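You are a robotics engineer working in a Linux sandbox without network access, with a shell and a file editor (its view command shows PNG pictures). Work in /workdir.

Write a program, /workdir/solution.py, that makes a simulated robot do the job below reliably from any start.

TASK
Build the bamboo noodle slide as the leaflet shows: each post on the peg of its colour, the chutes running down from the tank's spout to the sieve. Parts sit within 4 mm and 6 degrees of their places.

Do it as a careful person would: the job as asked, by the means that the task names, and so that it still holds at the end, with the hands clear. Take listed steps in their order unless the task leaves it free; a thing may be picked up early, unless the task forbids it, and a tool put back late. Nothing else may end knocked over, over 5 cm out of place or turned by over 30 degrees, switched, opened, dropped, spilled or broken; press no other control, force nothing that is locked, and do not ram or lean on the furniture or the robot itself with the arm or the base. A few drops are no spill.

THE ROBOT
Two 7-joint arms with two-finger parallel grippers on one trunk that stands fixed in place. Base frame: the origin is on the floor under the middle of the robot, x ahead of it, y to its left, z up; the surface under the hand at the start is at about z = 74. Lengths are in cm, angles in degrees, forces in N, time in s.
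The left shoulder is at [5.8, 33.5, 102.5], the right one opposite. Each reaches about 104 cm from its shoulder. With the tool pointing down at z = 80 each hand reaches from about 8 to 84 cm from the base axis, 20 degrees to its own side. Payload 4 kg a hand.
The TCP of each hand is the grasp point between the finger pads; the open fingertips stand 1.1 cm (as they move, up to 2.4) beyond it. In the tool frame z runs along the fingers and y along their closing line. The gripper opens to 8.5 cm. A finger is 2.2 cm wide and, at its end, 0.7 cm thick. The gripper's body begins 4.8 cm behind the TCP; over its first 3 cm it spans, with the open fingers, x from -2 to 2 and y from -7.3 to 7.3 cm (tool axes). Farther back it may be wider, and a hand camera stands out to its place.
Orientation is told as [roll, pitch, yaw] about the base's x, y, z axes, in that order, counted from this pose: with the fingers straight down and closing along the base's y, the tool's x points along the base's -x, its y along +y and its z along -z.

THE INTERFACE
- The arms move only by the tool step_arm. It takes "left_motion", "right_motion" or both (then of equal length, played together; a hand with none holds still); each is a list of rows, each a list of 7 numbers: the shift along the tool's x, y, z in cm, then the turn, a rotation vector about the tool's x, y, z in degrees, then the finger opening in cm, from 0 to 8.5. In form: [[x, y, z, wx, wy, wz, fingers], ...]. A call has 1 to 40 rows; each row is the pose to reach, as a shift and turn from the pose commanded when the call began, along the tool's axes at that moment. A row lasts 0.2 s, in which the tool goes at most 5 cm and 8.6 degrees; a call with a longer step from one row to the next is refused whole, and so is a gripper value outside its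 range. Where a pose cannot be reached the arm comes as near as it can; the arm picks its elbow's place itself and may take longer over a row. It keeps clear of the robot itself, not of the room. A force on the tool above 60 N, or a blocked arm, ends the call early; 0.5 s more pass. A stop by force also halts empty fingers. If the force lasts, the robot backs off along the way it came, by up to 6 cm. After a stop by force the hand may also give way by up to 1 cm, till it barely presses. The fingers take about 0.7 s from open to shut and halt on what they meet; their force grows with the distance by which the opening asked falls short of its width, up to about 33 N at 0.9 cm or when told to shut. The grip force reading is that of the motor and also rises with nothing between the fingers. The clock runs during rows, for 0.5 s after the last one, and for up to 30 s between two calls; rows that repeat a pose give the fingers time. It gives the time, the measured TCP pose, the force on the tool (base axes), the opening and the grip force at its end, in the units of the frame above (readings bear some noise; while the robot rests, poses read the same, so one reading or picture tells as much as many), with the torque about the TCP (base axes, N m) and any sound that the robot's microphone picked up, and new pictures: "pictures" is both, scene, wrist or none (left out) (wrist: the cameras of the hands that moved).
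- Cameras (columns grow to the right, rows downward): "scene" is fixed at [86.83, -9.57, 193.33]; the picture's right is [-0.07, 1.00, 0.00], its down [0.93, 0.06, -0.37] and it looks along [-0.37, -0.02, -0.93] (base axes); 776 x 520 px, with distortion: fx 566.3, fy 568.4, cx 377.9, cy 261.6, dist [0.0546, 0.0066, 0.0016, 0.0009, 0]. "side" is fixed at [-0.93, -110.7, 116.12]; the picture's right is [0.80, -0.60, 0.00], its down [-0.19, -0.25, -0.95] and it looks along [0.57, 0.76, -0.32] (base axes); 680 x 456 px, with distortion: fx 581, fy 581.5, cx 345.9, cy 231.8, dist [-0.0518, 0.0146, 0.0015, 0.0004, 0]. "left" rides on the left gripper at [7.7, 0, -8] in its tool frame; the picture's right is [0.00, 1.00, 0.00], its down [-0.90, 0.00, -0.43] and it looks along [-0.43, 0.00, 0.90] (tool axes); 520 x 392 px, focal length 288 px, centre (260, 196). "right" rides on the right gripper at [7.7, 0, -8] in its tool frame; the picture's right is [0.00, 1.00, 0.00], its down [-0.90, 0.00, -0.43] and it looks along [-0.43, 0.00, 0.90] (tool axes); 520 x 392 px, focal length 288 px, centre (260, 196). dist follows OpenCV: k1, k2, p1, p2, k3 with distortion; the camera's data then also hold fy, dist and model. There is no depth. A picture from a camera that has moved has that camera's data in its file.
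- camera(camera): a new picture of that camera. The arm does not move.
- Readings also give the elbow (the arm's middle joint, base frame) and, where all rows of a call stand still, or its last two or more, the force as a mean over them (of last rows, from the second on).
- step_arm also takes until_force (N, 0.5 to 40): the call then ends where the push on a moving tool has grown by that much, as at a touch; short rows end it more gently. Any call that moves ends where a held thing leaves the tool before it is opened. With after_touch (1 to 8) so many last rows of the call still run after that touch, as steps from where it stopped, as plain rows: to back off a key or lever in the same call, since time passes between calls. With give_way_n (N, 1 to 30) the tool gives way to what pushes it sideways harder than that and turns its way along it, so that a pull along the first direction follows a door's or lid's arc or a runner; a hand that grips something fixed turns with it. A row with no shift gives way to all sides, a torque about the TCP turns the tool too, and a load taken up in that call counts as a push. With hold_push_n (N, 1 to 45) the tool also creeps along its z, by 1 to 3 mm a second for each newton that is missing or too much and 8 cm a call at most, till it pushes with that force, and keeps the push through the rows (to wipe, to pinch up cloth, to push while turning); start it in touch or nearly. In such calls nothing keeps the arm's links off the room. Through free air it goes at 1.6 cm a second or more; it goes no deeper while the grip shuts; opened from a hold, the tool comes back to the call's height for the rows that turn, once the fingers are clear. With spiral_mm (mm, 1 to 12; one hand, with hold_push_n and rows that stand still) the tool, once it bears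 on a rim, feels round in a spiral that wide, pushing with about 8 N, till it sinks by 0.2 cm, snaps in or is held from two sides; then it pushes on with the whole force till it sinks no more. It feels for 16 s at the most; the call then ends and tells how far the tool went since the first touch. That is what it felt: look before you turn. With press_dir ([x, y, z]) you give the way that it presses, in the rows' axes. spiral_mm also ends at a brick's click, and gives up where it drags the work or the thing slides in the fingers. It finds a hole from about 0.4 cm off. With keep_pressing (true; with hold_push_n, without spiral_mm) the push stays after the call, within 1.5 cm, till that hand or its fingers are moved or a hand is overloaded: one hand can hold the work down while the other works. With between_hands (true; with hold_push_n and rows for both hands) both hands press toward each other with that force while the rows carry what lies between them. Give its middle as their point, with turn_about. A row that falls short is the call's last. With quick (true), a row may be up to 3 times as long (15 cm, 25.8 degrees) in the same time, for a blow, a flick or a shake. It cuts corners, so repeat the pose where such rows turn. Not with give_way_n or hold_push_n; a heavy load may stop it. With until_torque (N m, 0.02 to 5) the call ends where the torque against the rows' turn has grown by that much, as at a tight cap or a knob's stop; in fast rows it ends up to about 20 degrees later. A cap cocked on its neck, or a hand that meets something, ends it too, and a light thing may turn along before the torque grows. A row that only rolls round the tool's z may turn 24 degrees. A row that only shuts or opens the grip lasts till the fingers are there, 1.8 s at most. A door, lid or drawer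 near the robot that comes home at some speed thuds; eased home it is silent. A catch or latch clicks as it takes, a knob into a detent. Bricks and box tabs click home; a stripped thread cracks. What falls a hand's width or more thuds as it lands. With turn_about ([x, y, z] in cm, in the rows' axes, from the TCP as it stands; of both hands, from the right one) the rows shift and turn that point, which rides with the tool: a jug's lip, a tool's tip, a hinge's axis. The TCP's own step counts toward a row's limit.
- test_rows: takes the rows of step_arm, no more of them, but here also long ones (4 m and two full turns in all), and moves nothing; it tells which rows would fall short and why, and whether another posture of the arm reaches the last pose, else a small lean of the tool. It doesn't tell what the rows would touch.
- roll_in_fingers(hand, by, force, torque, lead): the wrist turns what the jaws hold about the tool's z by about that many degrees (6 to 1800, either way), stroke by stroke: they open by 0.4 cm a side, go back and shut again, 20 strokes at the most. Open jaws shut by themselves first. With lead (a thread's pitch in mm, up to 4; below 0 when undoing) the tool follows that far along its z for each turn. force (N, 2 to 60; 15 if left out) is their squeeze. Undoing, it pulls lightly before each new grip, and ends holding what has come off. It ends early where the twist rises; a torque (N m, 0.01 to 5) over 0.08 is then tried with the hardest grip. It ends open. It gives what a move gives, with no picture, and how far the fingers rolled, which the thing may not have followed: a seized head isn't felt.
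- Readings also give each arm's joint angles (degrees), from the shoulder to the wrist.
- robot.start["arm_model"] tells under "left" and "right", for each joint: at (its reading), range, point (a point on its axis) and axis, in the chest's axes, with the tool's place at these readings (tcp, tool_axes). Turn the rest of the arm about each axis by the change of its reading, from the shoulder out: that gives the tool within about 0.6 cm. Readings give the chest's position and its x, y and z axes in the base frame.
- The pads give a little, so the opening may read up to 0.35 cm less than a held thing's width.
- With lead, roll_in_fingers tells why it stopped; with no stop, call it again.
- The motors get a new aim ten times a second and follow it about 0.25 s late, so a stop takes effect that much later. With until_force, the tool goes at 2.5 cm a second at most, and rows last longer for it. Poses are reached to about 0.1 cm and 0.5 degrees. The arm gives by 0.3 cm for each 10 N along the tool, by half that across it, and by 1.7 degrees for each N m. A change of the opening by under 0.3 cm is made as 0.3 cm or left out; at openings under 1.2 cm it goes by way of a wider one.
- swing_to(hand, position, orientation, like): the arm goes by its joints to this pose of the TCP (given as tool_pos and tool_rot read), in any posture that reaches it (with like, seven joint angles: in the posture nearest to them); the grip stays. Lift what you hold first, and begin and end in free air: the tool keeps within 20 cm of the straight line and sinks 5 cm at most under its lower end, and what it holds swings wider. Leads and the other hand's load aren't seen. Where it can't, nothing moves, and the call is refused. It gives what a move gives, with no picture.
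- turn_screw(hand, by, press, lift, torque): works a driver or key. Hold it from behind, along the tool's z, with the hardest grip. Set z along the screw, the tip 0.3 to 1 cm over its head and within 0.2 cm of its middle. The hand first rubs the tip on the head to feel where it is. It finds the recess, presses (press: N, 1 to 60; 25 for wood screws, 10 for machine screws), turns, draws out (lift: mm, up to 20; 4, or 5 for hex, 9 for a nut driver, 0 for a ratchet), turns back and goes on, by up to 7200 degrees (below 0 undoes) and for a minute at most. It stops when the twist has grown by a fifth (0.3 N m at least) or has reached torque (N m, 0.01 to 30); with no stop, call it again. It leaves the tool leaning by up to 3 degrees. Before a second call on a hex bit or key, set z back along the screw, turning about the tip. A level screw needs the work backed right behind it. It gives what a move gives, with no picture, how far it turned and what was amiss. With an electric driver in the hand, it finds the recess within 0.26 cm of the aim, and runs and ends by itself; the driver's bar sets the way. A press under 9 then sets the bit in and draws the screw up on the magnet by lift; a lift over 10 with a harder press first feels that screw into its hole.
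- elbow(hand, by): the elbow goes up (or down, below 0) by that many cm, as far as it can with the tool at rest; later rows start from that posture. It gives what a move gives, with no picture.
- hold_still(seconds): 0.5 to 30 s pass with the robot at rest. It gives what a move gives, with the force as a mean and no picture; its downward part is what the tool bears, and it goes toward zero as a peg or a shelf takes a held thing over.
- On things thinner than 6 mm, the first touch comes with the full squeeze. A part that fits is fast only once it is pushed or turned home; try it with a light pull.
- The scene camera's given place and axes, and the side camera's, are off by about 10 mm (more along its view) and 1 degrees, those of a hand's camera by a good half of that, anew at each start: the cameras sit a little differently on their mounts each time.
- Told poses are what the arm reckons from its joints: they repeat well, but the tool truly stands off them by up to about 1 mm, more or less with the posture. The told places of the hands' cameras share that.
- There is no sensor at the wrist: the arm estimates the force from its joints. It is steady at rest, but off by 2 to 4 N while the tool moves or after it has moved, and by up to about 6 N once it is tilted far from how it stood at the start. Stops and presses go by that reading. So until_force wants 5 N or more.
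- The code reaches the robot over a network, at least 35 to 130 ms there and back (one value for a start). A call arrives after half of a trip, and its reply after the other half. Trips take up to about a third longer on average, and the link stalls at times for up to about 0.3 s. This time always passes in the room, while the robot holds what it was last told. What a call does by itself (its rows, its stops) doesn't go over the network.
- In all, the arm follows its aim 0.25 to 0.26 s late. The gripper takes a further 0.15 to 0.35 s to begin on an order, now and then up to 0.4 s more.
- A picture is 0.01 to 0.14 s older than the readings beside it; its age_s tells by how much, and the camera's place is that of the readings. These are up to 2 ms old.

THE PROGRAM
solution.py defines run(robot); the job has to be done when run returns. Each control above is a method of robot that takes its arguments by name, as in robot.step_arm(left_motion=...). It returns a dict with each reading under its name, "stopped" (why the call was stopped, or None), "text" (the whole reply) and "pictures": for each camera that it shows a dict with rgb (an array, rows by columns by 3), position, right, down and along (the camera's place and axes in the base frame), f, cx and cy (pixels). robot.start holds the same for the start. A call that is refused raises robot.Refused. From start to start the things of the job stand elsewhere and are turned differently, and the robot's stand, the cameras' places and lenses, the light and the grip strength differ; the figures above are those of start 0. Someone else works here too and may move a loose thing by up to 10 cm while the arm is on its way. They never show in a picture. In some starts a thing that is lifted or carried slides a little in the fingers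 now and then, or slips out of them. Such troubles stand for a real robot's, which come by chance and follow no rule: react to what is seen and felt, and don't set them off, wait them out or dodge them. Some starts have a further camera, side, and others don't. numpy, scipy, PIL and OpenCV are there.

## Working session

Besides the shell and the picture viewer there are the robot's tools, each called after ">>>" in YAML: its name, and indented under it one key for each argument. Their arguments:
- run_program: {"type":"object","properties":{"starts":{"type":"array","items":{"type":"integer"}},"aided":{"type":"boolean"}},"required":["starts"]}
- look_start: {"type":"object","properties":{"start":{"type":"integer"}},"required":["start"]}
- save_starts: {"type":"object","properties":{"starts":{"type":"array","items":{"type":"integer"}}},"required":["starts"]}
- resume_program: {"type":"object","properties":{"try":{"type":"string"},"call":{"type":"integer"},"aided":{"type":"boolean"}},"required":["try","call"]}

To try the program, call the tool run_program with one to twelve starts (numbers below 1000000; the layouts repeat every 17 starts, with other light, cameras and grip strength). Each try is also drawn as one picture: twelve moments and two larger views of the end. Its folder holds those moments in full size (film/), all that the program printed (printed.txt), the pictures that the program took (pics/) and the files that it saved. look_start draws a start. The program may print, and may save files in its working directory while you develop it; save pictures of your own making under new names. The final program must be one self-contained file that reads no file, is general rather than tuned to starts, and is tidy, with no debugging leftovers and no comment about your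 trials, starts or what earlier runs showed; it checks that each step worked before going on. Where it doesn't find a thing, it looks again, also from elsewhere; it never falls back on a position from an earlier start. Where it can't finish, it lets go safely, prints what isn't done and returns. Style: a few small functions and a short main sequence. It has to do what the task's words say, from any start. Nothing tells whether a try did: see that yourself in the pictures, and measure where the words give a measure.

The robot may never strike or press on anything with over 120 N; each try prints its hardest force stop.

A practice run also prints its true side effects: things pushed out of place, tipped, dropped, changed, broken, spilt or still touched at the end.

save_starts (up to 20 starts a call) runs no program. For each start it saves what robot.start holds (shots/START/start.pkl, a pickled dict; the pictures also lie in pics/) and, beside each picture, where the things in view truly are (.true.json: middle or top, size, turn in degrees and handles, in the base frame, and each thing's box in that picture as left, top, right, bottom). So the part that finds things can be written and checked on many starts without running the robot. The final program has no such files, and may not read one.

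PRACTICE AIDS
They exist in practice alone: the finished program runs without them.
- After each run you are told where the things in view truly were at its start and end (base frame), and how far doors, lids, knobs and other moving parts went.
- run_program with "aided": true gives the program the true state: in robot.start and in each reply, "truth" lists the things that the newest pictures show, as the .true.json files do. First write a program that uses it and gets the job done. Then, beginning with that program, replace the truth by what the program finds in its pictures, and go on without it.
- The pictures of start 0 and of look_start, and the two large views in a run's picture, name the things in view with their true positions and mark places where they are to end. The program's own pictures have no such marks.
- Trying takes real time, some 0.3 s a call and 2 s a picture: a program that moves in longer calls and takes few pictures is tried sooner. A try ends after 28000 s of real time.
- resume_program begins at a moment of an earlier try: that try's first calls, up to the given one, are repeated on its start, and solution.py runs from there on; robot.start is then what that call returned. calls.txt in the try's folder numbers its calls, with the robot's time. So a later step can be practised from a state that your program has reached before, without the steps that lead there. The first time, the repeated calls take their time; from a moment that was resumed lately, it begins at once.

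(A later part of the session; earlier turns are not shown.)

```bash
cd /workdir && cat src/h_task.py
```

```text
# ---------------------------------------------------------------- handling

TOUCH, PRESS = 6, 12
SLIPS = [shift(z=down) @ turn(y=swivel) for down in (0, 1.2) for swivel in (0, -18, 18)]
HOPS = [(0, 0), (0, 0), *[(0.19, yaw) for yaw in (90, 270, 30, 210, 150, 330)]]


def pick(bench, plan, step):
    """Takes hold of a loose thing after a last look at it, draws it out of the step's place if need be, lifts it."""
    hand, thing, grip = plan.hand, plan.thing, plan.grip
    make_way(bench, hand)
    travel(bench, hand, plan.pick @ shift(z=-BACK), grip.opening)
    view, others = hand.look(), bench.things(thing)
    guesses = [thing.T @ other @ inv(thing.T) for other in (SAME, *thing.shape.lookalikes)]
    change, match = track([thing], [view], others, (0.2, 0.2, 0.05, 1, 1, 1.5), (0.7, 0.7, 0.2, 4, 4, 6), guesses)
    seen = settled(as_coloured(thing.after(change), [view], others), others)
    snap("measure", view, [seen], others, round(match, 2), gap(thing.T, seen.T))  # DEV
    grasp, thing.T = seen.T @ inv(thing.T) @ plan.pick, seen.T
    shifted = norm(grasp[:3, 3] - plan.pick[:3, 3]) > 0.8 or norm(turn_of(inv(grasp) @ plan.pick)) > 7
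    if match < (THERE if shifted else GONE):
        bench.lose(thing)
    recheck(bench, [view], bench.loose)
    if bench.lost or shifted:
        raise Trouble("things have moved")
    stop = hand.play(np.array([grasp @ shift(z=z) for z in np.linspace(-BACK, 0, 10)]), until_force=8)
    if not stop:
        hand.set_fingers(max(grip.width - 1.2, 0))
    note("grasp", stop, hand.read("gripper_width"), grip.width, hand.read("grip_force"), gap(hand.pose, grasp))  # DEV
    hand.grip = grip
    if stop or not hand.holds:
        let_go(hand)
        bench.lose(thing)
        raise Trouble(f"the fingers missed the {thing.shape.name}")
    bench.remove(thing)
    hand.load = Thing(thing.shape, inv(hand.pose) @ thing.T)
    stuck = norm(thing.centre - moved(bench.goal(step), step.shape.centre)) < 2
    if (stuck and hand.go(shift(*-2 * bench.way(step)) @ hand.pose, 0.6)) or hand.go(shift(z=LIFT) @ hand.pose, 1.5):
        raise Trouble(f"the {thing.shape.name} did not lift")


def let_go(hand):
    """Opens the fingers a little and draws them back."""
    hand.set_fingers(hand.grip.opening)
    hand.load = None
    hand.go(hand.pose @ shift(z=-BACK), 1.2)


def measure_load(bench, hand, view):
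    """Corrects how the load lies in the fingers, in which it may have slid or swivelled."""
    guesses = [hand.pose @ slip @ inv(hand.pose) for slip in SLIPS]
    roll = 2 if hand.load.shape is CHUTE else 0.4
    change, match = track([hand.carried], [view], bench.things(), (0.1, 0.15, 0.08, roll, 1.2, 0.6),
                          (0.6, 0.15, 0.6, 2.5, 8, 2), guesses, hand.pose)
    thing = hand.carried.after(change)
    snap("load", view, [thing], bench.things(), round(match, 2), gap(SAME, inv(hand.pose) @ thing.T @ inv(hand.load.T)), hand.read("gripper_width"))  # DEV
    if match < GONE or not hand.holds:
        raise Trouble(f"the {thing.shape.name} is not in the fingers as it should be")
    hand.load.T = inv(hand.pose) @ thing.T


def measure_site(bench, step, view):
    """Corrects the base with all that is built on it, and then each part that is to carry the step's part."""
    site, load = [bench.base, *bench.built.values()], view.hand.carried
    axes = shift(*bench.goal(step)[:3, 3])
    change, match = track(site, [view], bench.things(*site) + [load], FLAT * 0.2, FLAT * 1.2, axes=axes)
    snap("site", view, [Thing(t.shape, change @ t.T) for t in site], bench.things(*site) + [load], round(match, 2), gap(axes, change @ axes))  # DEV
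    if match < (GONE + THERE) / 2:
        bench.lost.append(bench.base)
        raise Trouble("the base is not where it was")
    bench.move_base(change)
    for thing in [bench.built[k] for k in dict(step.anchors)]:
        others = bench.things(thing) + [load]
        fitted, match = refit(thing, [view], others, FLAT * (0.1, 0.1, 1, 1, 1, 2), thing.T)
        snap("support", view, [fitted], others, round(match, 2), gap(thing.T, fitted.T))  # DEV
        if match > THERE:
            thing.T = fitted.T
        elif match < GONE and shows([view], thing, others):
            bench.lose(thing)
            raise Trouble(f"the {thing.shape.name} is not where it was")


def placement(bench, hand, goal, per_degree=0.003):
    """A tool pose that has the load at a goal and the gripper clear of things; turning there has its cost."""
    poses = goal @ hand.load.shape.spins @ inv(hand.load.T)
    turning = np.array([norm((course_of(hand.side, T) - hand.course)[3:]) for T in poses])
    room = Room(bench.things() + bench.lost, margin=0.06)
    pose = room.cheapest(hand.side, poses, strain(hand.side, poses) + per_degree * turning, hand.grip)[1]
    if pose is None:
        raise Trouble(f"the {hand.load.shape.name} cannot be placed in this grip")
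    return pose


def peek(bench, hand, step, above):
    """A pose at or beside the one given that shows both the load's foot and the parts that are to carry it."""
    def open_to(T, points, blockers):
        eye, ahead = moved(T, CAMERA), moved(inv(T), points) - CAMERA
        inside = np.abs(np.degrees(np.arctan2(-ahead[:, 0], ahead[:, 2])) - CAMERA_SLANT) < 32
        return np.mean(inside & (cast(blockers, eye, unit(points - eye))[0] > norm(points - eye, axis=1)))

    def worth(T):
        load, gripper = Thing(hand.load.shape, T @ hand.load.T), Thing(gripper_of(hand.grip.width), T)
        shown = open_to(T, load.T[:3, 3] + square, bench.built.values()) / 2
        shown += sum(open_to(T, mark + square, [load, gripper]) / len(marks) for mark in marks)
        return shown - 0.02 * norm(T[:3, 3] - above[:3, 3])

    square = np.array([(x, y, 0.3) for x in (-1.2, 1.2) for y in (-1.2, 1.2)])
    marks = [moved(bench.built[k].T, point) for k, point in step.anchors]
    room, boxes = bench.room(), gripper_boxes(hand.grip.width, hand.grip.width)
    poses = [shift(*turn(z=yaw)[:3, 0] * far) @ above for far in (2.5, 4.5, 6.5, 8) for yaw in range(0, 360, 30)]
    poses = [T for T in poses if slack(hand.side, T) > 6 and min(room.gaps(hand.side, T, boxes, hand.load)) > 1.3]
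    return max([above, *poses], key=worth)


def lower_home(hand, place, depth):
    """Lowers the load till it bears, and presses if it catches; tells whether it is home and can be let go."""
    def short():
        return hand.pose[2, 3] - place[2, 3]

    stop = hand.go(shift(z=-0.5) @ place, 0.4, until_force=TOUCH)
    note("touch", bool(stop), round(short(), 2), hand.read("contact_force"), gap(place, hand.pose))  # DEV
    if 0.15 < short() < depth - 0.25:
        hand.play([hand.pose] * 4, hold_push_n=PRESS, press_dir=(-UP @ hand.pose[:3, :3]).tolist())
        note("press", round(short(), 2), hand.read("contact_force"), gap(place, hand.pose))  # DEV
    return -0.45 < short() < np.clip(depth - 0.3, 0.3, 0.7) and hand.holds


def on_both_posts(bench, hand, step):
    """Whether both legs of the held chute are home; if one has caught, the chute may settle between loose fingers."""
    legs, shut = [moved(inv(step.T) @ STEPS[k].T, point) for k, point in step.anchors], hand.opening
    for openings in ((), (hand.grip.width + 0.4, shut)):
        for opening in openings:
            hand.set_fingers(opening)
        measure_load(bench, hand, hand.look())
        note("legs", (moved(hand.carried.T, legs) - moved(bench.goal(step), legs)).ravel())  # DEV
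        if (moved(hand.carried.T, legs) - moved(bench.goal(step), legs))[:, 2].max() < 0.45:
            return True
    return False


def length_in_boss(view, spout, way):
    """How much of the spout's leading end the boss hides; copper is a much stronger colour than cane."""
    axis = spout.T[:3, 2] * np.sign(spout.T[:3, 2] @ way)
    spots = view.project(spout.centre + 0.55 * UP + np.arange(2.4, 0.3, -0.05)[:, None] * axis)[0]
    rgb = cv2.remap(view.rgb, spots[None].astype("f4"), None, cv2.INTER_LINEAR)[0]
    strength = 1 - rgb.min(1) / (rgb.max(1) + 1)
    return 0.2 + 0.05 * np.sum(strength > np.median(strength[-8:]) + 0.2)


def slide_home(hand, place, way, depth):
    """Slides the spout in; it starts a little high, as the boss rises when the tank gives way before it."""
    for beyond, rise, short in ((0.1, 0.1, 0.22), (0.6, 0, 0.32), (0.9, -0.1, 0.42)):
        hand.go(shift(*beyond * way + rise * UP) @ place, 0.3, until_force=TOUCH)
        view = hand.look()
        inside = length_in_boss(view, hand.carried, way)
        snap("slide", view, [hand.carried], [], beyond, round(inside, 2), hand.read("contact_force"), gap(place, hand.pose))  # DEV
        if inside > depth - short:
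            return not hand.go(shift(*0.1 * way) @ place, 0.3) and hand.holds
        if inside < 0.35:
            break
    return False


def insert(bench, hand, step, hop):
    """Measures the load and its place and tries once to bring it home, off the aim by a hop (length and heading)."""
    way = bench.way(step)
    hover = shift(*-way * (step.depth + 1.2))
    travel(bench, hand, peek(bench, hand, step, shift(z=1.2) @ hover @ placement(bench, hand, bench.goal(step))))
    view = hand.look()
    measure_load(bench, hand, view)
    measure_site(bench, step, view)
    aside = hop[0] * turn(*way * hop[1])[:3, :3] @ hand.pose[:3, 1]
    place = shift(*aside) @ placement(bench, hand, bench.goal(step), per_degree=1)
    travel(bench, hand, hover @ place)
    home = slide_home(hand, place, way, step.depth) if step.shape is SPOUT else lower_home(hand, place, step.depth)
    if home and (step.shape is not CHUTE or on_both_posts(bench, hand, step)):
        return True
    note("MISS", hop)  # DEV
    hand.go(hover @ place, 0.6)
    return False


def mount(bench, hand, index):
    """Puts the load in its place, lets go and checks that it sits there."""
    step = STEPS[index]
    if not any(insert(bench, hand, step, hop) for hop in HOPS):
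        raise Trouble(f"the {step.shape.name} does not go home")
    bench.built[index] = Thing(step.shape, bench.goal(step))
    let_go(hand)
    confirm(bench, index, [hand.look()])


def lower_and_let_go(bench, hand, place):
    """Lowers the load toward a pose of the tool till it, or a fingertip, touches, and notes how it comes to lie."""
    hand.go(shift(z=-0.8) @ place, 0.4, until_force=TOUCH)
    note("down", gap(place, hand.pose))  # DEV
    thing = hand.carried
    let_go(hand)
    bench.add(refit(thing, [hand.look()], bench.things(), (0.4, 0.4, 0.3, 4, 4, 3))[0])


def set_down(bench, hand, spot):
    """Carries the load to a free spot and leaves it there."""
    travel(bench, hand, shift(z=1.5) @ placement(bench, hand, shift(z=1) @ spot))
    with suppress(Trouble):
        measure_load(bench, hand, hand.look())
    if not hand.holds:
        raise Trouble(f"the {hand.load.shape.name} has slipped out")
    above = placement(bench, hand, shift(z=1) @ spot, per_degree=1)
    travel(bench, hand, above)
    lower_and_let_go(bench, hand, shift(z=-1) @ above)


def put_away(bench, hand):
    """Sets the load down on the first free spot that its grip allows: upright, lying, or else as it hangs."""
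    shape, room = hand.load.shape, bench.room()
    for rest in (*shape.rests, shape.grounded(hand.carried.T)):
        for spot in free_spots(shape, rest, room, bench.area, hand.carried.centre)[:300]:
            poses = shift(z=1) @ spot @ shape.spins @ inv(hand.load.T)
            if room.cheapest(hand.side, poses, strain(hand.side, poses), hand.grip, 12)[1] is not None:
                return set_down(bench, hand, spot)
    raise Trouble(f"there is no room to set the {shape.name} down")


# ---------------------------------------------------------------- the job

ATTEMPTS = 12


def plan_detour(bench, thing, rest, goal, room):
    """A move to a free spot from which the thing can go on to its goal, if it has one, or be raised further."""
    raised = [inv(rest) @ other for other in thing.shape.rests if other[2, 2] > rest[2, 2] + 0.1]
    best, best_spot = NO_PLAN, None
    spots = free_spots(thing.shape, rest, bench.room() if goal is None else room, bench.area, thing.centre)
    for count, spot in enumerate(spots[:600:5]):
        if count >= 40 and best.hand:
            break
        plan = plan_move(bench.hands, thing, spot, room, bench.whims, False, best.cost)
        cost = plan.cost + norm(spot[:3, 3] - thing.centre) / 12
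        if cost < best.cost and goal is not None:
            onward = [(goal, True)] + [(spot @ change, False) for change in raised]
            cost += min(plan_move(bench.hands, Thing(thing.shape, spot), T, room, bench.whims, firm,
                                  best.cost - cost).cost for T, firm in onward)
        if cost < best.cost:
            best, best_spot = plan._replace(cost=cost - 1), spot
    return best, best_spot


def plan_best(bench, things, goal, ignored=()):
    """The best move of one of the things: straight to the goal, if any, or to a spot if that is much easier."""
    rooms, best = {thing: bench.room(thing, *ignored) for thing in things}, (np.inf, NO_PLAN, None)
    for rest, extra in zip([None, *things[0].shape.rests], (0, 9, 30, 55, 80, 105)):
        for thing, room in rooms.items() if extra < best[0] else ():
            if rest is not None:
                plan, spot = plan_detour(bench, thing, rest, goal, room)
                best = min(best, (plan.cost + extra, plan, spot), key=itemgetter(0))
            elif goal is not None:
                plan = plan_move(bench.hands, thing, goal, room, bench.whims)
                best = min(best, (plan.cost + 4 * max(bench.setbacks - 2, 0), plan, None), key=itemgetter(0))
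    return best[1:]


def walled_in(bench, part):
    """The loose things that no hand could take any more once a part is built."""
    room, around = Room(bench.things(*bench.loose) + [part]), cKDTree(part.skin[:, :2])
    near = [thing for thing in bench.loose if around.query(thing.skin[:, :2])[0].min() < 13]
    return [thing for thing in near if not plan_move(bench.hands, thing, thing.T, room, np.zeros, False).hand]


def next_move(bench, step):
    """What to move next for a step, a part or what is in its way, and the spot for it if not its place."""
    goal, things = bench.goal(step), [thing for thing in bench.loose if thing.shape is step.shape]
    if not things:
        raise Trouble(f"no {step.shape.name} is to be seen")
    part, move = Thing(step.shape, goal), plan_best(bench, things, goal)
    if move[0].hand:
        first = [thing for thing in walled_in(bench, part) if thing is not move[0].thing]
    else:
        wanted = cKDTree(np.vstack([thing.skin for thing in (*things, part)]))
        gaps = {thing: wanted.query(thing.skin)[0].min() for thing in bench.loose if thing not in things}
        near = sorted((thing for thing in gaps if gaps[thing] < 8), key=gaps.get)
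        first = near if near and plan_best(bench, things, goal, near)[0].hand else []
    for plan, spot in itertools.chain((plan_best(bench, [thing], None) for thing in first), [move]):
        if plan.hand:
            return plan, spot
    for thing in things:
        bench.lose(thing)
    raise Trouble(f"the {step.shape.name} cannot be reached")


def empty_hands(bench):
    """Sets down what is still held after some trouble; a load that is gone counts as lost below the hand."""
    for hand in bench.hands:
        if hand.load and hand.holds:
            put_away(bench, hand)
        elif hand.load:
            bench.lose(Thing(hand.load.shape, shift(*hand.carried.centre[:2], TABLE_TOP) @ hand.load.shape.rests[0]))
            hand.load = None


def covering(bench, index):
    """The step whose part has to come off first for an earlier step's part to go in or out, if there is one."""
    step = STEPS[index]
    skin = moved(bench.goal(step), step.shape.skin)
    swept = cKDTree(np.vstack([skin - far * bench.way(step) for far in np.arange(0.5, LIFT + 0.5, 0.5)]))
    for later in sorted(bench.built, reverse=True):
        if later > index and swept.query(bench.built[later].skin)[0].min() < 0.3:
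            return covering(bench, later) or later
    return None


def advance(bench):
    """Makes one move toward the first step of the leaflet that isn't done."""
    if not bench.surveyed:
        survey(bench, scatter=bench.setbacks)
    empty_hands(bench)
    look_for_missing(bench)
    checkpoint(bench, bench.to_do()[0] if bench.to_do() else 18)  # DEV
    for index in bench.to_do()[:1]:
        cover = covering(bench, index)
        plan, spot = plan_best(bench, [bench.built[cover]], None) if cover else next_move(bench, STEPS[index])
        if not plan.hand:
            raise Trouble(f"the {STEPS[cover].shape.name} is in the way and cannot be taken off")
        note("plan", index, plan.hand.side, round(plan.cost, 1), desc(plan.thing), course_of(plan.hand.side, plan.pick), course_of(plan.hand.side, plan.place), spot is not None)  # DEV
        pick(bench, plan, STEPS[cover or index])
        if spot is None:
            mount(bench, plan.hand, index)
        else:
            set_down(bench, plan.hand, spot)


def inspect(bench):
    """Looks at the finished slide from all round; a part that sits right vouches for those that carry it."""
    views, site = overview(bench), [bench.base, *bench.built.values()]
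    bench.move_base(fit(site, views, bench.things(*site), FLAT * 0.3)[0])
    for index, thing in list(bench.built.items()):
        if not bench.carries(thing):
            confirm(bench, index, views)


def build(bench, refused):
    """Works through the leaflet, and tries each step again when something goes wrong."""
    attempts = Counter()
    while bench.to_do():
        index = bench.to_do()[0]
        if attempts[index] == ATTEMPTS:
            raise Trouble(f"the {STEPS[index].shape.name} could not be put in its place")
        try:
            advance(bench)
            bench.setbacks = 0
            if not bench.to_do():
                inspect(bench)
        except (Trouble, refused) as trouble:
            note("TROUBLE", index, trouble)  # DEV
            print(f"Trying again: {trouble}.")
            bench.setbacks += 1
        attempts[index] += 1


def unload(bench, hand):
    """Sets down what a hand holds right below it."""
    if hand.load:
        lower_and_let_go(bench, hand, shift(z=-bench.room().height(hand.carried.skin)) @ hand.pose)


def withdraw(bench, refused):
    """Sets down whatever is held and takes both hands away."""
    for action in (empty_hands, *(partial(last, hand=hand) for last in (unload, park) for hand in bench.hands)):
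        try:
            action(bench)
        except (Trouble, refused) as trouble:
            print(f"While withdrawing: {trouble}.")


def run(robot):
    bench = Bench(robot)
    try:
        build(bench, robot.Refused)
    except (Trouble, robot.Refused) as trouble:
        print(f"Stopped: {trouble}.")
    withdraw(bench, robot.Refused)
    left = ", ".join(STEPS[index].shape.name for index in bench.to_do())
    print(f"Not in place: {left}." if left else "The slide is built.")
```

```bash
cd /workdir && cat src/g_look.py src/e_bench.py
```

```text
# ---------------------------------------------------------------- moving about and looking

SURVEY = {"right": [(48, -5, -90), (62, -25, -90), (40, -42, -90), (55, -54, -90), (42, -74, 90), (62, -52, 90),
                    (44, -34, 90)],
          "left": [(62, 24, 90), (42, 12, 90), (55, -5, 90), (44, 4, -90), (60, 20, -90), (42, 36, -90)]}
CAMERA = np.array([7.7, 0, -8])
CAMERA_SLANT = 25.6


def sits_at(thing, goal):
    """Whether a thing is within the task's tolerance of a pose."""
    off, shape = inv(goal) @ thing.T, thing.shape
    turned = min(angle((off @ spin)[:3, 2], UP) for spin in shape.spins) if shape.is_round else norm(turn_of(off))
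    return norm(moved(off, shape.centre) - shape.centre) < 0.4 and turned < 6


class Bench:
    """The hands, and what is known to stand where; lost things keep the pose in which they were last seen."""

    def __init__(self, robot):
        self.hands = [Hand(robot, side) for side in SURVEY]
        self.base, self.area, self.surveyed = None, WORK_AREA, False
        self.setbacks, self.random = 0, np.random.default_rng(0)
        self.fixtures, self.loose, self.lost, self.built = [], [], [], {}

    def things(self, *without):
        everything = (self.base, *self.fixtures, *self.built.values(), *self.loose)
        return [thing for thing in everything if thing not in without]

    def room(self, *without):
        """What to keep clear of; after setbacks a gripper may come closer."""
        return Room(self.things(*without) + self.lost, margin=0.2 if self.setbacks < 2 else 0.08)

    def missing(self):
        held = [hand.load for hand in self.hands if hand.load]
        return list((Counter(KIT) - Counter(thing.shape for thing in self.things() + held)).elements())

    def whims(self, count):
        """Random costs that vary the choice of grip after setbacks."""
        return self.random.uniform(0, 1.5 * self.setbacks, count)

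    def to_do(self):
        return [index for index in range(len(STEPS)) if index not in self.built]

    def carries(self, thing):
        return any(self.built.get(k) is thing for index in self.built for k, _ in STEPS[index].anchors)

    def vacancies(self, shape):
        """The places, by their steps, that are ready to take a shape."""
        return {index: self.goal(STEPS[index]) for index in self.to_do()
                if STEPS[index].shape is shape and all(k in self.built for k, _ in STEPS[index].anchors)}

    def seat(self, index, thing):
        """Notes a thing as built, level and at the height of its place."""
        goal = self.goal(STEPS[index])
        self.built[index] = Thing(thing.shape, shift(*(thing.centre - moved(goal, thing.shape.centre))[:2]) @ goal)

    def add(self, thing):
        """Notes a thing as built if it sits in a vacant place of its kind, and else as loose."""
        for index, goal in self.vacancies(thing.shape).items():
            if sits_at(thing, goal):
                return self.seat(index, thing)
        self.loose.append(settled(thing, self.things()))

    def remove(self, thing):
        self.loose = [other for other in self.loose if other is not thing]
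        self.built = {index: other for index, other in self.built.items() if other is not thing}

    def lose(self, thing):
        self.remove(thing)
        self.lost.append(thing)

    def move_base(self, change):
        for thing in (self.base, *self.built.values()):
            thing.T = change @ thing.T

    def way(self, step):
        return self.base.T[:3, :3] @ step.way

    def goal(self, step):
        """Where a step's part belongs, given where the parts that carry it really stand."""
        goal = self.base.T @ step.T
        if not step.anchors:
            return goal
        meant = np.array([moved(self.base.T @ STEPS[k].T, point) for k, point in step.anchors])
        found = np.array([moved(self.built[k].T, point) for k, point in step.anchors])
        yaw = heading(found[-1] - found[0]) - heading(meant[-1] - meant[0])
        offset = step.share * (found - meant).mean(0)[:2]
        return nudged(goal, np.r_[offset, 0, 0, 0, yaw], moved(inv(goal), meant.mean(0)))


def viewpoint(place, yaw, off):
    """The tool pose that has the camera at a place, looking so many degrees off straight down."""
    return shift(*place) @ turn(z=yaw) @ turn(y=CAMERA_SLANT - off) @ FINGERS_DOWN @ shift(*-CAMERA)


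def travel(bench, hand, goal, opening=WIDE_OPEN):
    """Goes to a pose, clear of everything known, and sets an empty hand's opening on the way."""
    opening = hand.opening if hand.load else opening
    legs = route(hand, goal, bench.room(), opening, bench.area[0, 0]) if bench.base else high_route(hand, goal)
    up, *onward = (paced(leg, pace) for leg, pace in zip(legs, (2.5, 3, 2.5) if hand.load else (3.5, 4.6, 3)))
    stop = hand.play(np.vstack([up, *onward]), [hand.opening] * len(up) + [opening] * sum(map(len, onward)))
    note("travel", hand.side, goal[:3, 3], stop, gap(hand.pose, goal), hand.read("joint angles"))  # DEV
    if stop or norm(hand.pose[:3, 3] - goal[:3, 3]) > 0.8:
        raise Trouble(f"the {hand.side} hand was stopped on its way")
    hand.raise_elbow()


def park(bench, hand):
    """Takes a hand out of the way, high at its own side."""
    goal = poses_of([42, 62 * SIDES[hand.side], CRUISE, 0, 0, 180])
    if norm(hand.pose[:3, 3] - goal[:3, 3]) > 2:
        travel(bench, hand, goal)
    if hand.twisted and not hand.load:
        hand.untwist()
        note("untwist", hand.read("joint angles"), gap(goal, hand.pose))  # DEV


def make_way(bench, hand):
    """Readies a hand for work: the other one is parked, and so is this one if its arm is twisted."""
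    for other in sorted(bench.hands, key=lambda other: other is hand):
        if other is not hand or hand.twisted:
            park(bench, other)


def sweep(bench, scatter=0):
    """Views of the whole table, from places scattered by so much."""
    views = []
    for hand in bench.hands:
        make_way(bench, hand)
        for x, y, yaw in SURVEY[hand.side]:
            aside = shift(*bench.random.uniform(-scatter, scatter, 2))
            travel(bench, hand, aside @ viewpoint((x, y, CRUISE + 9), yaw, 12))
            views.append(hand.look())
    return views


def vantage_points(hand, target, room, height):
    """The poses from which a hand's camera can look down on a point from a height above it."""
    poses = np.array([viewpoint(target + height * (UP - np.tan(np.radians(off)) * turn(z=yaw)[:3, 0]), yaw, off)
                      for off in (22, 38) for yaw in range(0, 360, 20)])
    poses = poses[slack(hand.side, poses) > 12]
    return [T for T in poses if min(room.gaps(hand.side, T, gripper_boxes(0, WIDE_OPEN))) > 2.5]


def look_around(bench, target, count, hands, height=29):
    """Views of a point from sides far apart, by whichever of the hands has most choice."""
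    def novelty(T):
        return min([angle(T[:3, 0], other[:3, 0]) for other in chosen], default=0) + 40 * bench.random.random()

    choices = {hand: vantage_points(hand, target, bench.room(), height) for hand in hands}
    hand, chosen, views = max(hands, key=lambda hand: len(choices[hand])), [], []
    for _ in choices[hand][:count]:
        chosen.append(max(choices[hand], key=novelty))
    make_way(bench, hand)
    for T in sorted(chosen, key=lambda T: abs(course_of(hand.side, T)[5] - hand.course[5])):
        travel(bench, hand, T)
        views.append(hand.look())
    return views


def shows(views, thing, others):
    """Whether enough of a thing's edges lie open to the views to judge it by."""
    return edge_count([thing], [view for view in views if view.inside(view.project(thing.centre)[0])], others) > 40


def recheck(bench, views, things):
    """Counts those of the things as lost that the views should show but don't, from the top down."""
    for thing in sorted(things, key=lambda thing: -thing.centre[2]):
        others = bench.things(thing)
        if not bench.carries(thing) and shows(views, thing, others):
            match = refit(thing, views, others, (0.2, 0.2, 0.15, 2, 2, 2))[1]
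            if match < GONE:
                note("gone", round(match, 2), desc(thing))  # DEV
                snap("gone", views[0], [thing], others)  # DEV
                bench.lose(thing)


def confirm(bench, index, views):
    """Measures a built part; it is built no longer if it sits wrong, also when looked at from other sides."""
    thing, others = bench.built[index], bench.things(bench.built[index])
    for again in (False, True):
        if again:
            views = views + look_around(bench, thing.centre, 3, [views[0].hand], height=26)
        change, match = track([thing], views, others, FLAT * (0.12, 0.12, 1, 1, 1, 1), (0.5, 0.5, 0.5, 4, 4, 3))
        seen = as_coloured(thing.after(change), views, others)
        snap("placed", views[-1], [seen], others, index, round(match, 2), gap(thing.T, seen.T), gap(bench.goal(STEPS[index]), seen.T)[:3])  # DEV
        if match > THERE and sits_at(seen, bench.goal(STEPS[index])):
            return bench.seat(index, seen)
    bench.remove(thing)
    (bench.loose if match > THERE else bench.lost).append(seen)
    raise Trouble(f"the {thing.shape.name} does not sit in its place")


def find_missing(bench, views, area, least):
    for shape in bench.missing():
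        hints = [thing for thing in bench.lost if thing.shape is shape]
        score, thing = search(shape, views, bench.things(), area, hints)
        note("search", round(score, 2), desc(thing), truth_near(thing))  # DEV
        if score > least:
            bench.add(thing)


def survey(bench, scatter):
    """Finds the base, calibrates the cameras on it and finds everything else."""
    bench.base = None
    views = sweep(bench, scatter)
    for hand in bench.hands:
        hand.grey = grey_of([view.raw for view in views if view.hand is hand])
    bench.base = find_base(views)
    bench.fixtures = [find_leaflet(views, bench.base)]
    for hand in bench.hands[::-1]:
        views += look_around(bench, bench.base.centre, 2, [hand])
    bench.base = calibrate(bench.hands, views, bench.base)
    bench.fixtures = [find_leaflet(views, bench.base)]
    bench.area = Evidence(views, [bench.base], *WORK_AREA).table()
    bench.fixtures += find_trays(views, bench.things(), bench.area)
    note("base", desc(bench.base), bench.area.ravel(), *map(desc, bench.fixtures))  # DEV
    find_missing(bench, views, bench.area, LEAST)
    bench.surveyed = True


def follow_base(bench):
    """Finds the base again, with all that is built on it."""
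    views = look_around(bench, bench.base.centre, 3, bench.hands)
    site = [bench.base, *bench.built.values()]
    guesses = [T @ end @ inv(bench.base.T) for end in (SAME, turn(z=180))
               for T in Evidence(views, [], *bench.area).candidates(BASE, 0, TABLE_TOP, 2)]
    change, match = track(site, views, bench.things(*site), FLAT * 0.3, FLAT * 1.5, [SAME, *guesses])
    note("follow", round(match, 2), gap(bench.base.T, change @ bench.base.T))  # DEV
    if match > THERE:
        bench.move_base(change)
    recheck(bench, views, [*bench.loose, *bench.built.values()])


def overview(bench):
    return look_around(bench, bench.base.centre + 8 * UP, 4, bench.hands, height=32)


def find_on_slide(bench, views):
    """Looks for what is missing about its own place, and for the spout also in the chutes and the sieve."""
    for shape in bench.missing():
        hollows = [thing.T @ T for thing in bench.built.values() for T in HOLLOWS.get(thing.shape, ())]
        poses = [*bench.vacancies(shape).values(), *(hollows if shape is SPOUT else ())]
        guess = best_of([Guess(-1, None), *(judged(Thing(shape, T), views, bench.things()) for T in poses)])
        note("nooks", round(guess.score, 2), guess.thing and desc(guess.thing))  # DEV
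        if guess.score > SURE:
            bench.add(right_way_round(guess, views, bench.things()).thing)


def look_for_missing(bench):
    """Looks for what is missing: near where it was last seen, then all over the table, then on the slide."""
    if bench.base in bench.lost:
        bench.lost.remove(bench.base)
        follow_base(bench)
    if bench.lost:
        low, high = bench.area
        middle = np.clip(bench.lost[0].centre[:2], low + 3, high - 3)
        views = look_around(bench, np.r_[middle, TABLE_TOP + 2], 3, bench.hands)
        recheck(bench, views, [*bench.loose, *bench.built.values()])
        find_missing(bench, views, np.clip([middle - 20, middle + 20], low, high), SURE)
    if bench.missing():
        views = sweep(bench, scatter=4)
        recheck(bench, views, [*bench.loose, *bench.built.values()])
        find_missing(bench, views, bench.area, LEAST)
    if bench.missing() and bench.built:
        find_on_slide(bench, overview(bench))
    bench.lost = []


# ---------------------------------------------------------------- what stands where

WORK_AREA = np.array([(17, -94), (92, 58)])
LEAST, SURE = 0.17, 0.3  # scores of a search
GONE, THERE = 0.14, 0.25  # shares of matching edges
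FLAT = np.array([1, 1, 1e-4, 1e-4, 1e-4, 1])
LANDMARKS = np.array([(*place, BASE_TOP) for place in [*sum(PEGS.values(), []), *CUP_RINGS, TUB_RING]])
KIT = {CHUTE: 3, TUB: 1, SIEVE: 1, TANK: 1, CUP: 2, **{post: 2 for post in POSTS.values()}, LID: 1, SPOUT: 1}
Guess = namedtuple("Guess", "score thing")


def refit(thing, views, others, spread, axes=None):
    """A thing where the views show it, and how well its edges match there."""
    change, match = fit([thing], views, others, spread, axes)
    return thing.after(change), match


def edge_count(things, views, others):
    """How many of the things' edge points the views should show."""
    return sum(len(outline(view, things, others).points) for view in views)


def track(things, views, others, spread, wider, guesses=(SAME,), axes=None):
    """Fits things close to their poses, unless they match clearly better after a wider fit from a guessed motion."""
    def tried(guess, reach):
        change, match = fit([thing.after(guess) for thing in things], views, others, reach, axes)
        return change @ guess, match

    def support(pair):
        return pair[1] * edge_count([thing.after(pair[0]) for thing in things], views, others) ** 0.25

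    near = tried(SAME, spread)
    far = tried(max((tried(guess, wider) for guess in guesses), key=support)[0], spread)
    return far if support(far) > 1.12 * support(near) + 0.06 else near


def sightings(T, views):
    """The base as each view that covers it would place it, starting from a pose, and how well it matches."""
    fits = [(view, refit(Thing(BASE, T), [view], [], FLAT * (1.3, 1.3, 1, 1, 1, 2))[0]) for view in views
            if view.inside(view.project(moved(T, LANDMARKS))[0]).sum() >= 7]
    return [(view, *refit(base, [view], [], (0.2, 0.2, 0.5, 1, 1, 0.5))) for view, base in fits]


def find_base(views):
    guesses = [T @ end for T in Evidence(views, [], *WORK_AREA).candidates(BASE, 0, TABLE_TOP, 2)
               for end in (SAME, turn(z=180))]
    return Thing(BASE, max(guesses, key=lambda T: sum(match for *_, match in sightings(T, views))))


def calibrate(hands, views, rough):
    """Works out, from how the base shows in the views, where it is and how each camera sits on its hand."""
    def unpack(x):
        for hand, offset in zip(hands, x[3:].reshape(-1, 6)):
            hand.mount = shift(*offset[:3]) @ turn(*offset[3:])
        return shift(*x[:2]) @ rough.T @ turn(z=x[2])

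    def misfit(x):
        marks = moved(unpack(x), LANDMARKS)
        errors = [(view.project(marks)[0] - spots)[view.inside(spots)].ravel() / 0.5 for view, spots in seen]
        return np.concatenate([*errors, x[3:] / 0.6])

    seen = [(view, view.project(moved(base.T, LANDMARKS))[0])
            for view, base, match in sightings(rough.T, views) if match > 0.25]
    if any(sum(view.hand is hand for view, _ in seen) < 2 for hand in hands):
        raise Trouble("the base does not show well enough")
    return Thing(BASE, unpack(least_squares(misfit, np.zeros(3 + 6 * len(hands)), loss="soft_l1").x))


def find_leaflet(views, base):
    """The leaflet stands where the views agree on what is printed on its page."""
    def agreed(x, yaw):
        plane = shift(x, base.centre[1], TABLE_TOP) @ turn(z=yaw) @ PAGE @ turn(y=-90) @ shift(y=-40)
        shown = np.array([view.flattened(detail, plane, (40, 160)) for view, detail in zip(views, details)])
        return np.convolve(np.cbrt(shown.sum(0) ** 2 - (shown ** 2).sum(0)).sum(0), np.ones(84), "valid")

    greys = [np.log(view.rgb.mean(2) + 8) for view in views]
    details = [np.clip(cv2.GaussianBlur(g, (0, 0), 2) - cv2.GaussianBlur(g, (0, 0), 7), -0.1, 0.1) for g in greys]
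    x, yaw = base.centre[0] + 24, 0
    for xs, yaws in ((np.arange(-12, 13), np.arange(-15, 16, 3)), (np.arange(-3, 4) / 4, np.arange(-2, 3))):
        x, yaw = max(itertools.product(x + xs, yaw + yaws), key=lambda guess: agreed(*guess).max())
    aside = CELL * agreed(x, yaw).argmax() - 19
    rough = Thing(LEAFLET, shift(x, base.centre[1], TABLE_TOP) @ turn(z=yaw) @ shift(y=aside))
    return refit(rough, views, [base], FLAT * (0.3, 1.5, 1, 1, 1, 0.5))[0]


def ground(points, things, margin):
    """The height of the table, tray or base under each point, with these grown by a margin."""
    heights = np.full(len(points), TABLE_TOP)
    for thing in things:
        if thing.shape in (BASE, *TRAYS):
            half = thing.shape.solids[0].half
            on = (np.abs(moved(inv(thing.T), points)[:, :2]) < half[:2] + margin).all(1)
            heights[on] = TABLE_TOP + 2 * half[2]
    return heights


def judged(thing, views, others, spread=(0.7, 0.7, 0.5, 8, 8, 6)):
    """A guess fitted to the views and scored by its edges, its colours and how it rests on the ground."""
    thing, _ = refit(thing, views, others, spread)
    thing, match = refit(thing, views, others, (0.3, 0.3, 0.3, 5, 5, 3))
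    sunk = np.max(ground(thing.skin, others, -0.3) - thing.skin[:, 2])
    score = match * colour_match(thing, views, others) * np.interp(sunk, (0.2, 1.5), (1, 0.5))
    return Guess(0 if overlaps(thing, others) else score, thing)


def settled(thing, others):
    """A thing put exactly on the ground, and exactly level, where it nearly is so."""
    T = thing.T
    for rest in thing.shape.rests:
        up = T[:3, :3] @ rest[2, :3] if thing.shape is not SPOUT else unit(UP - T[:3, 2] * T[2, 2])
        if angle(up, UP) < 2.5:
            T = nudged(T, np.r_[0, 0, 0, unit(np.cross(up, UP)) * angle(up, UP)], thing.shape.centre)
    skin = moved(T, thing.shape.skin)
    sunk = np.max(ground(skin, others, -0.3) - skin[:, 2])
    return Thing(thing.shape, shift(z=sunk) @ T if abs(sunk) < 0.45 else T)


def overlaps(thing, others):
    near = [other.skin for other in others if norm(other.centre - thing.centre) < other.shape.radius + 2]
    return bool(near) and np.mean(cKDTree(np.vstack(near)).query(thing.skin)[0] < 0.25) > 0.3


def best_of(guesses):
    return max(guesses, key=lambda guess: guess.score)


def right_way_round(guess, views, others):
    """The guess or, if its score and colours are better, a lookalike of it."""
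    for other in guess.thing.shape.lookalikes if guess.score > LEAST else ():
        rival = judged(Thing(guess.thing.shape, guess.thing.T @ other), views, others)
        if rival.score + colour_lead(rival.thing, guess.thing, views, others) / 2 > guess.score and rival.score > LEAST:
            guess = rival
    return guess


def as_coloured(thing, views, others):
    """A thing, or a lookalike of it if the colours clearly speak for that."""
    rivals = [Thing(thing.shape, thing.T @ other) for other in thing.shape.lookalikes]
    leads = [colour_lead(rival, thing, views, others) for rival in rivals]
    return [thing, *rivals][np.argmax([0.3, *leads])]


def search(shape, views, known, area, hints=()):
    """The likeliest place of a shape besides the known things; odd rests are tried if the usual one fails."""
    evidence = Evidence(views, known, *area)
    best = best_of([Guess(-1, None), *(judged(hint, views, known) for hint in hints)])
    heights = (TRAY_TOP / 2, BASE_TOP) if hints else (TRAY_TOP / 2,)
    for rest in range(len(shape.rests)):
        for height in heights:
            guesses = evidence.candidates(shape, rest, TABLE_TOP + height, 4)
            best = best_of([best, *(judged(Thing(shape, T), views, known) for T in guesses)])
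        if best.score > SURE:
            break
    return right_way_round(best, views, known)


def find_trays(views, known, area):
    """The trays on the two sides of the base, each turned so that its x points away from the robot."""
    middle, trays = known[0].centre[1], []
    for shape, half in zip(TRAYS, ([(area[0, 0], middle), area[1]], [area[0], (area[1, 0], middle)])):
        guesses = [T @ turn(z=90 * round(-heading(T[:3, 0]) / 90))
                   for T in Evidence(views, known, *np.array(half)).candidates(shape, 0, TABLE_TOP, 5)]
        tray, match = max((refit(Thing(shape, T), views, known, FLAT * (1.5, 1.5, 1, 1, 1, 4)) for T in guesses),
                          key=lambda pair: pair[1])
        trays += [tray] if match > 0.25 else []
    return trays
```

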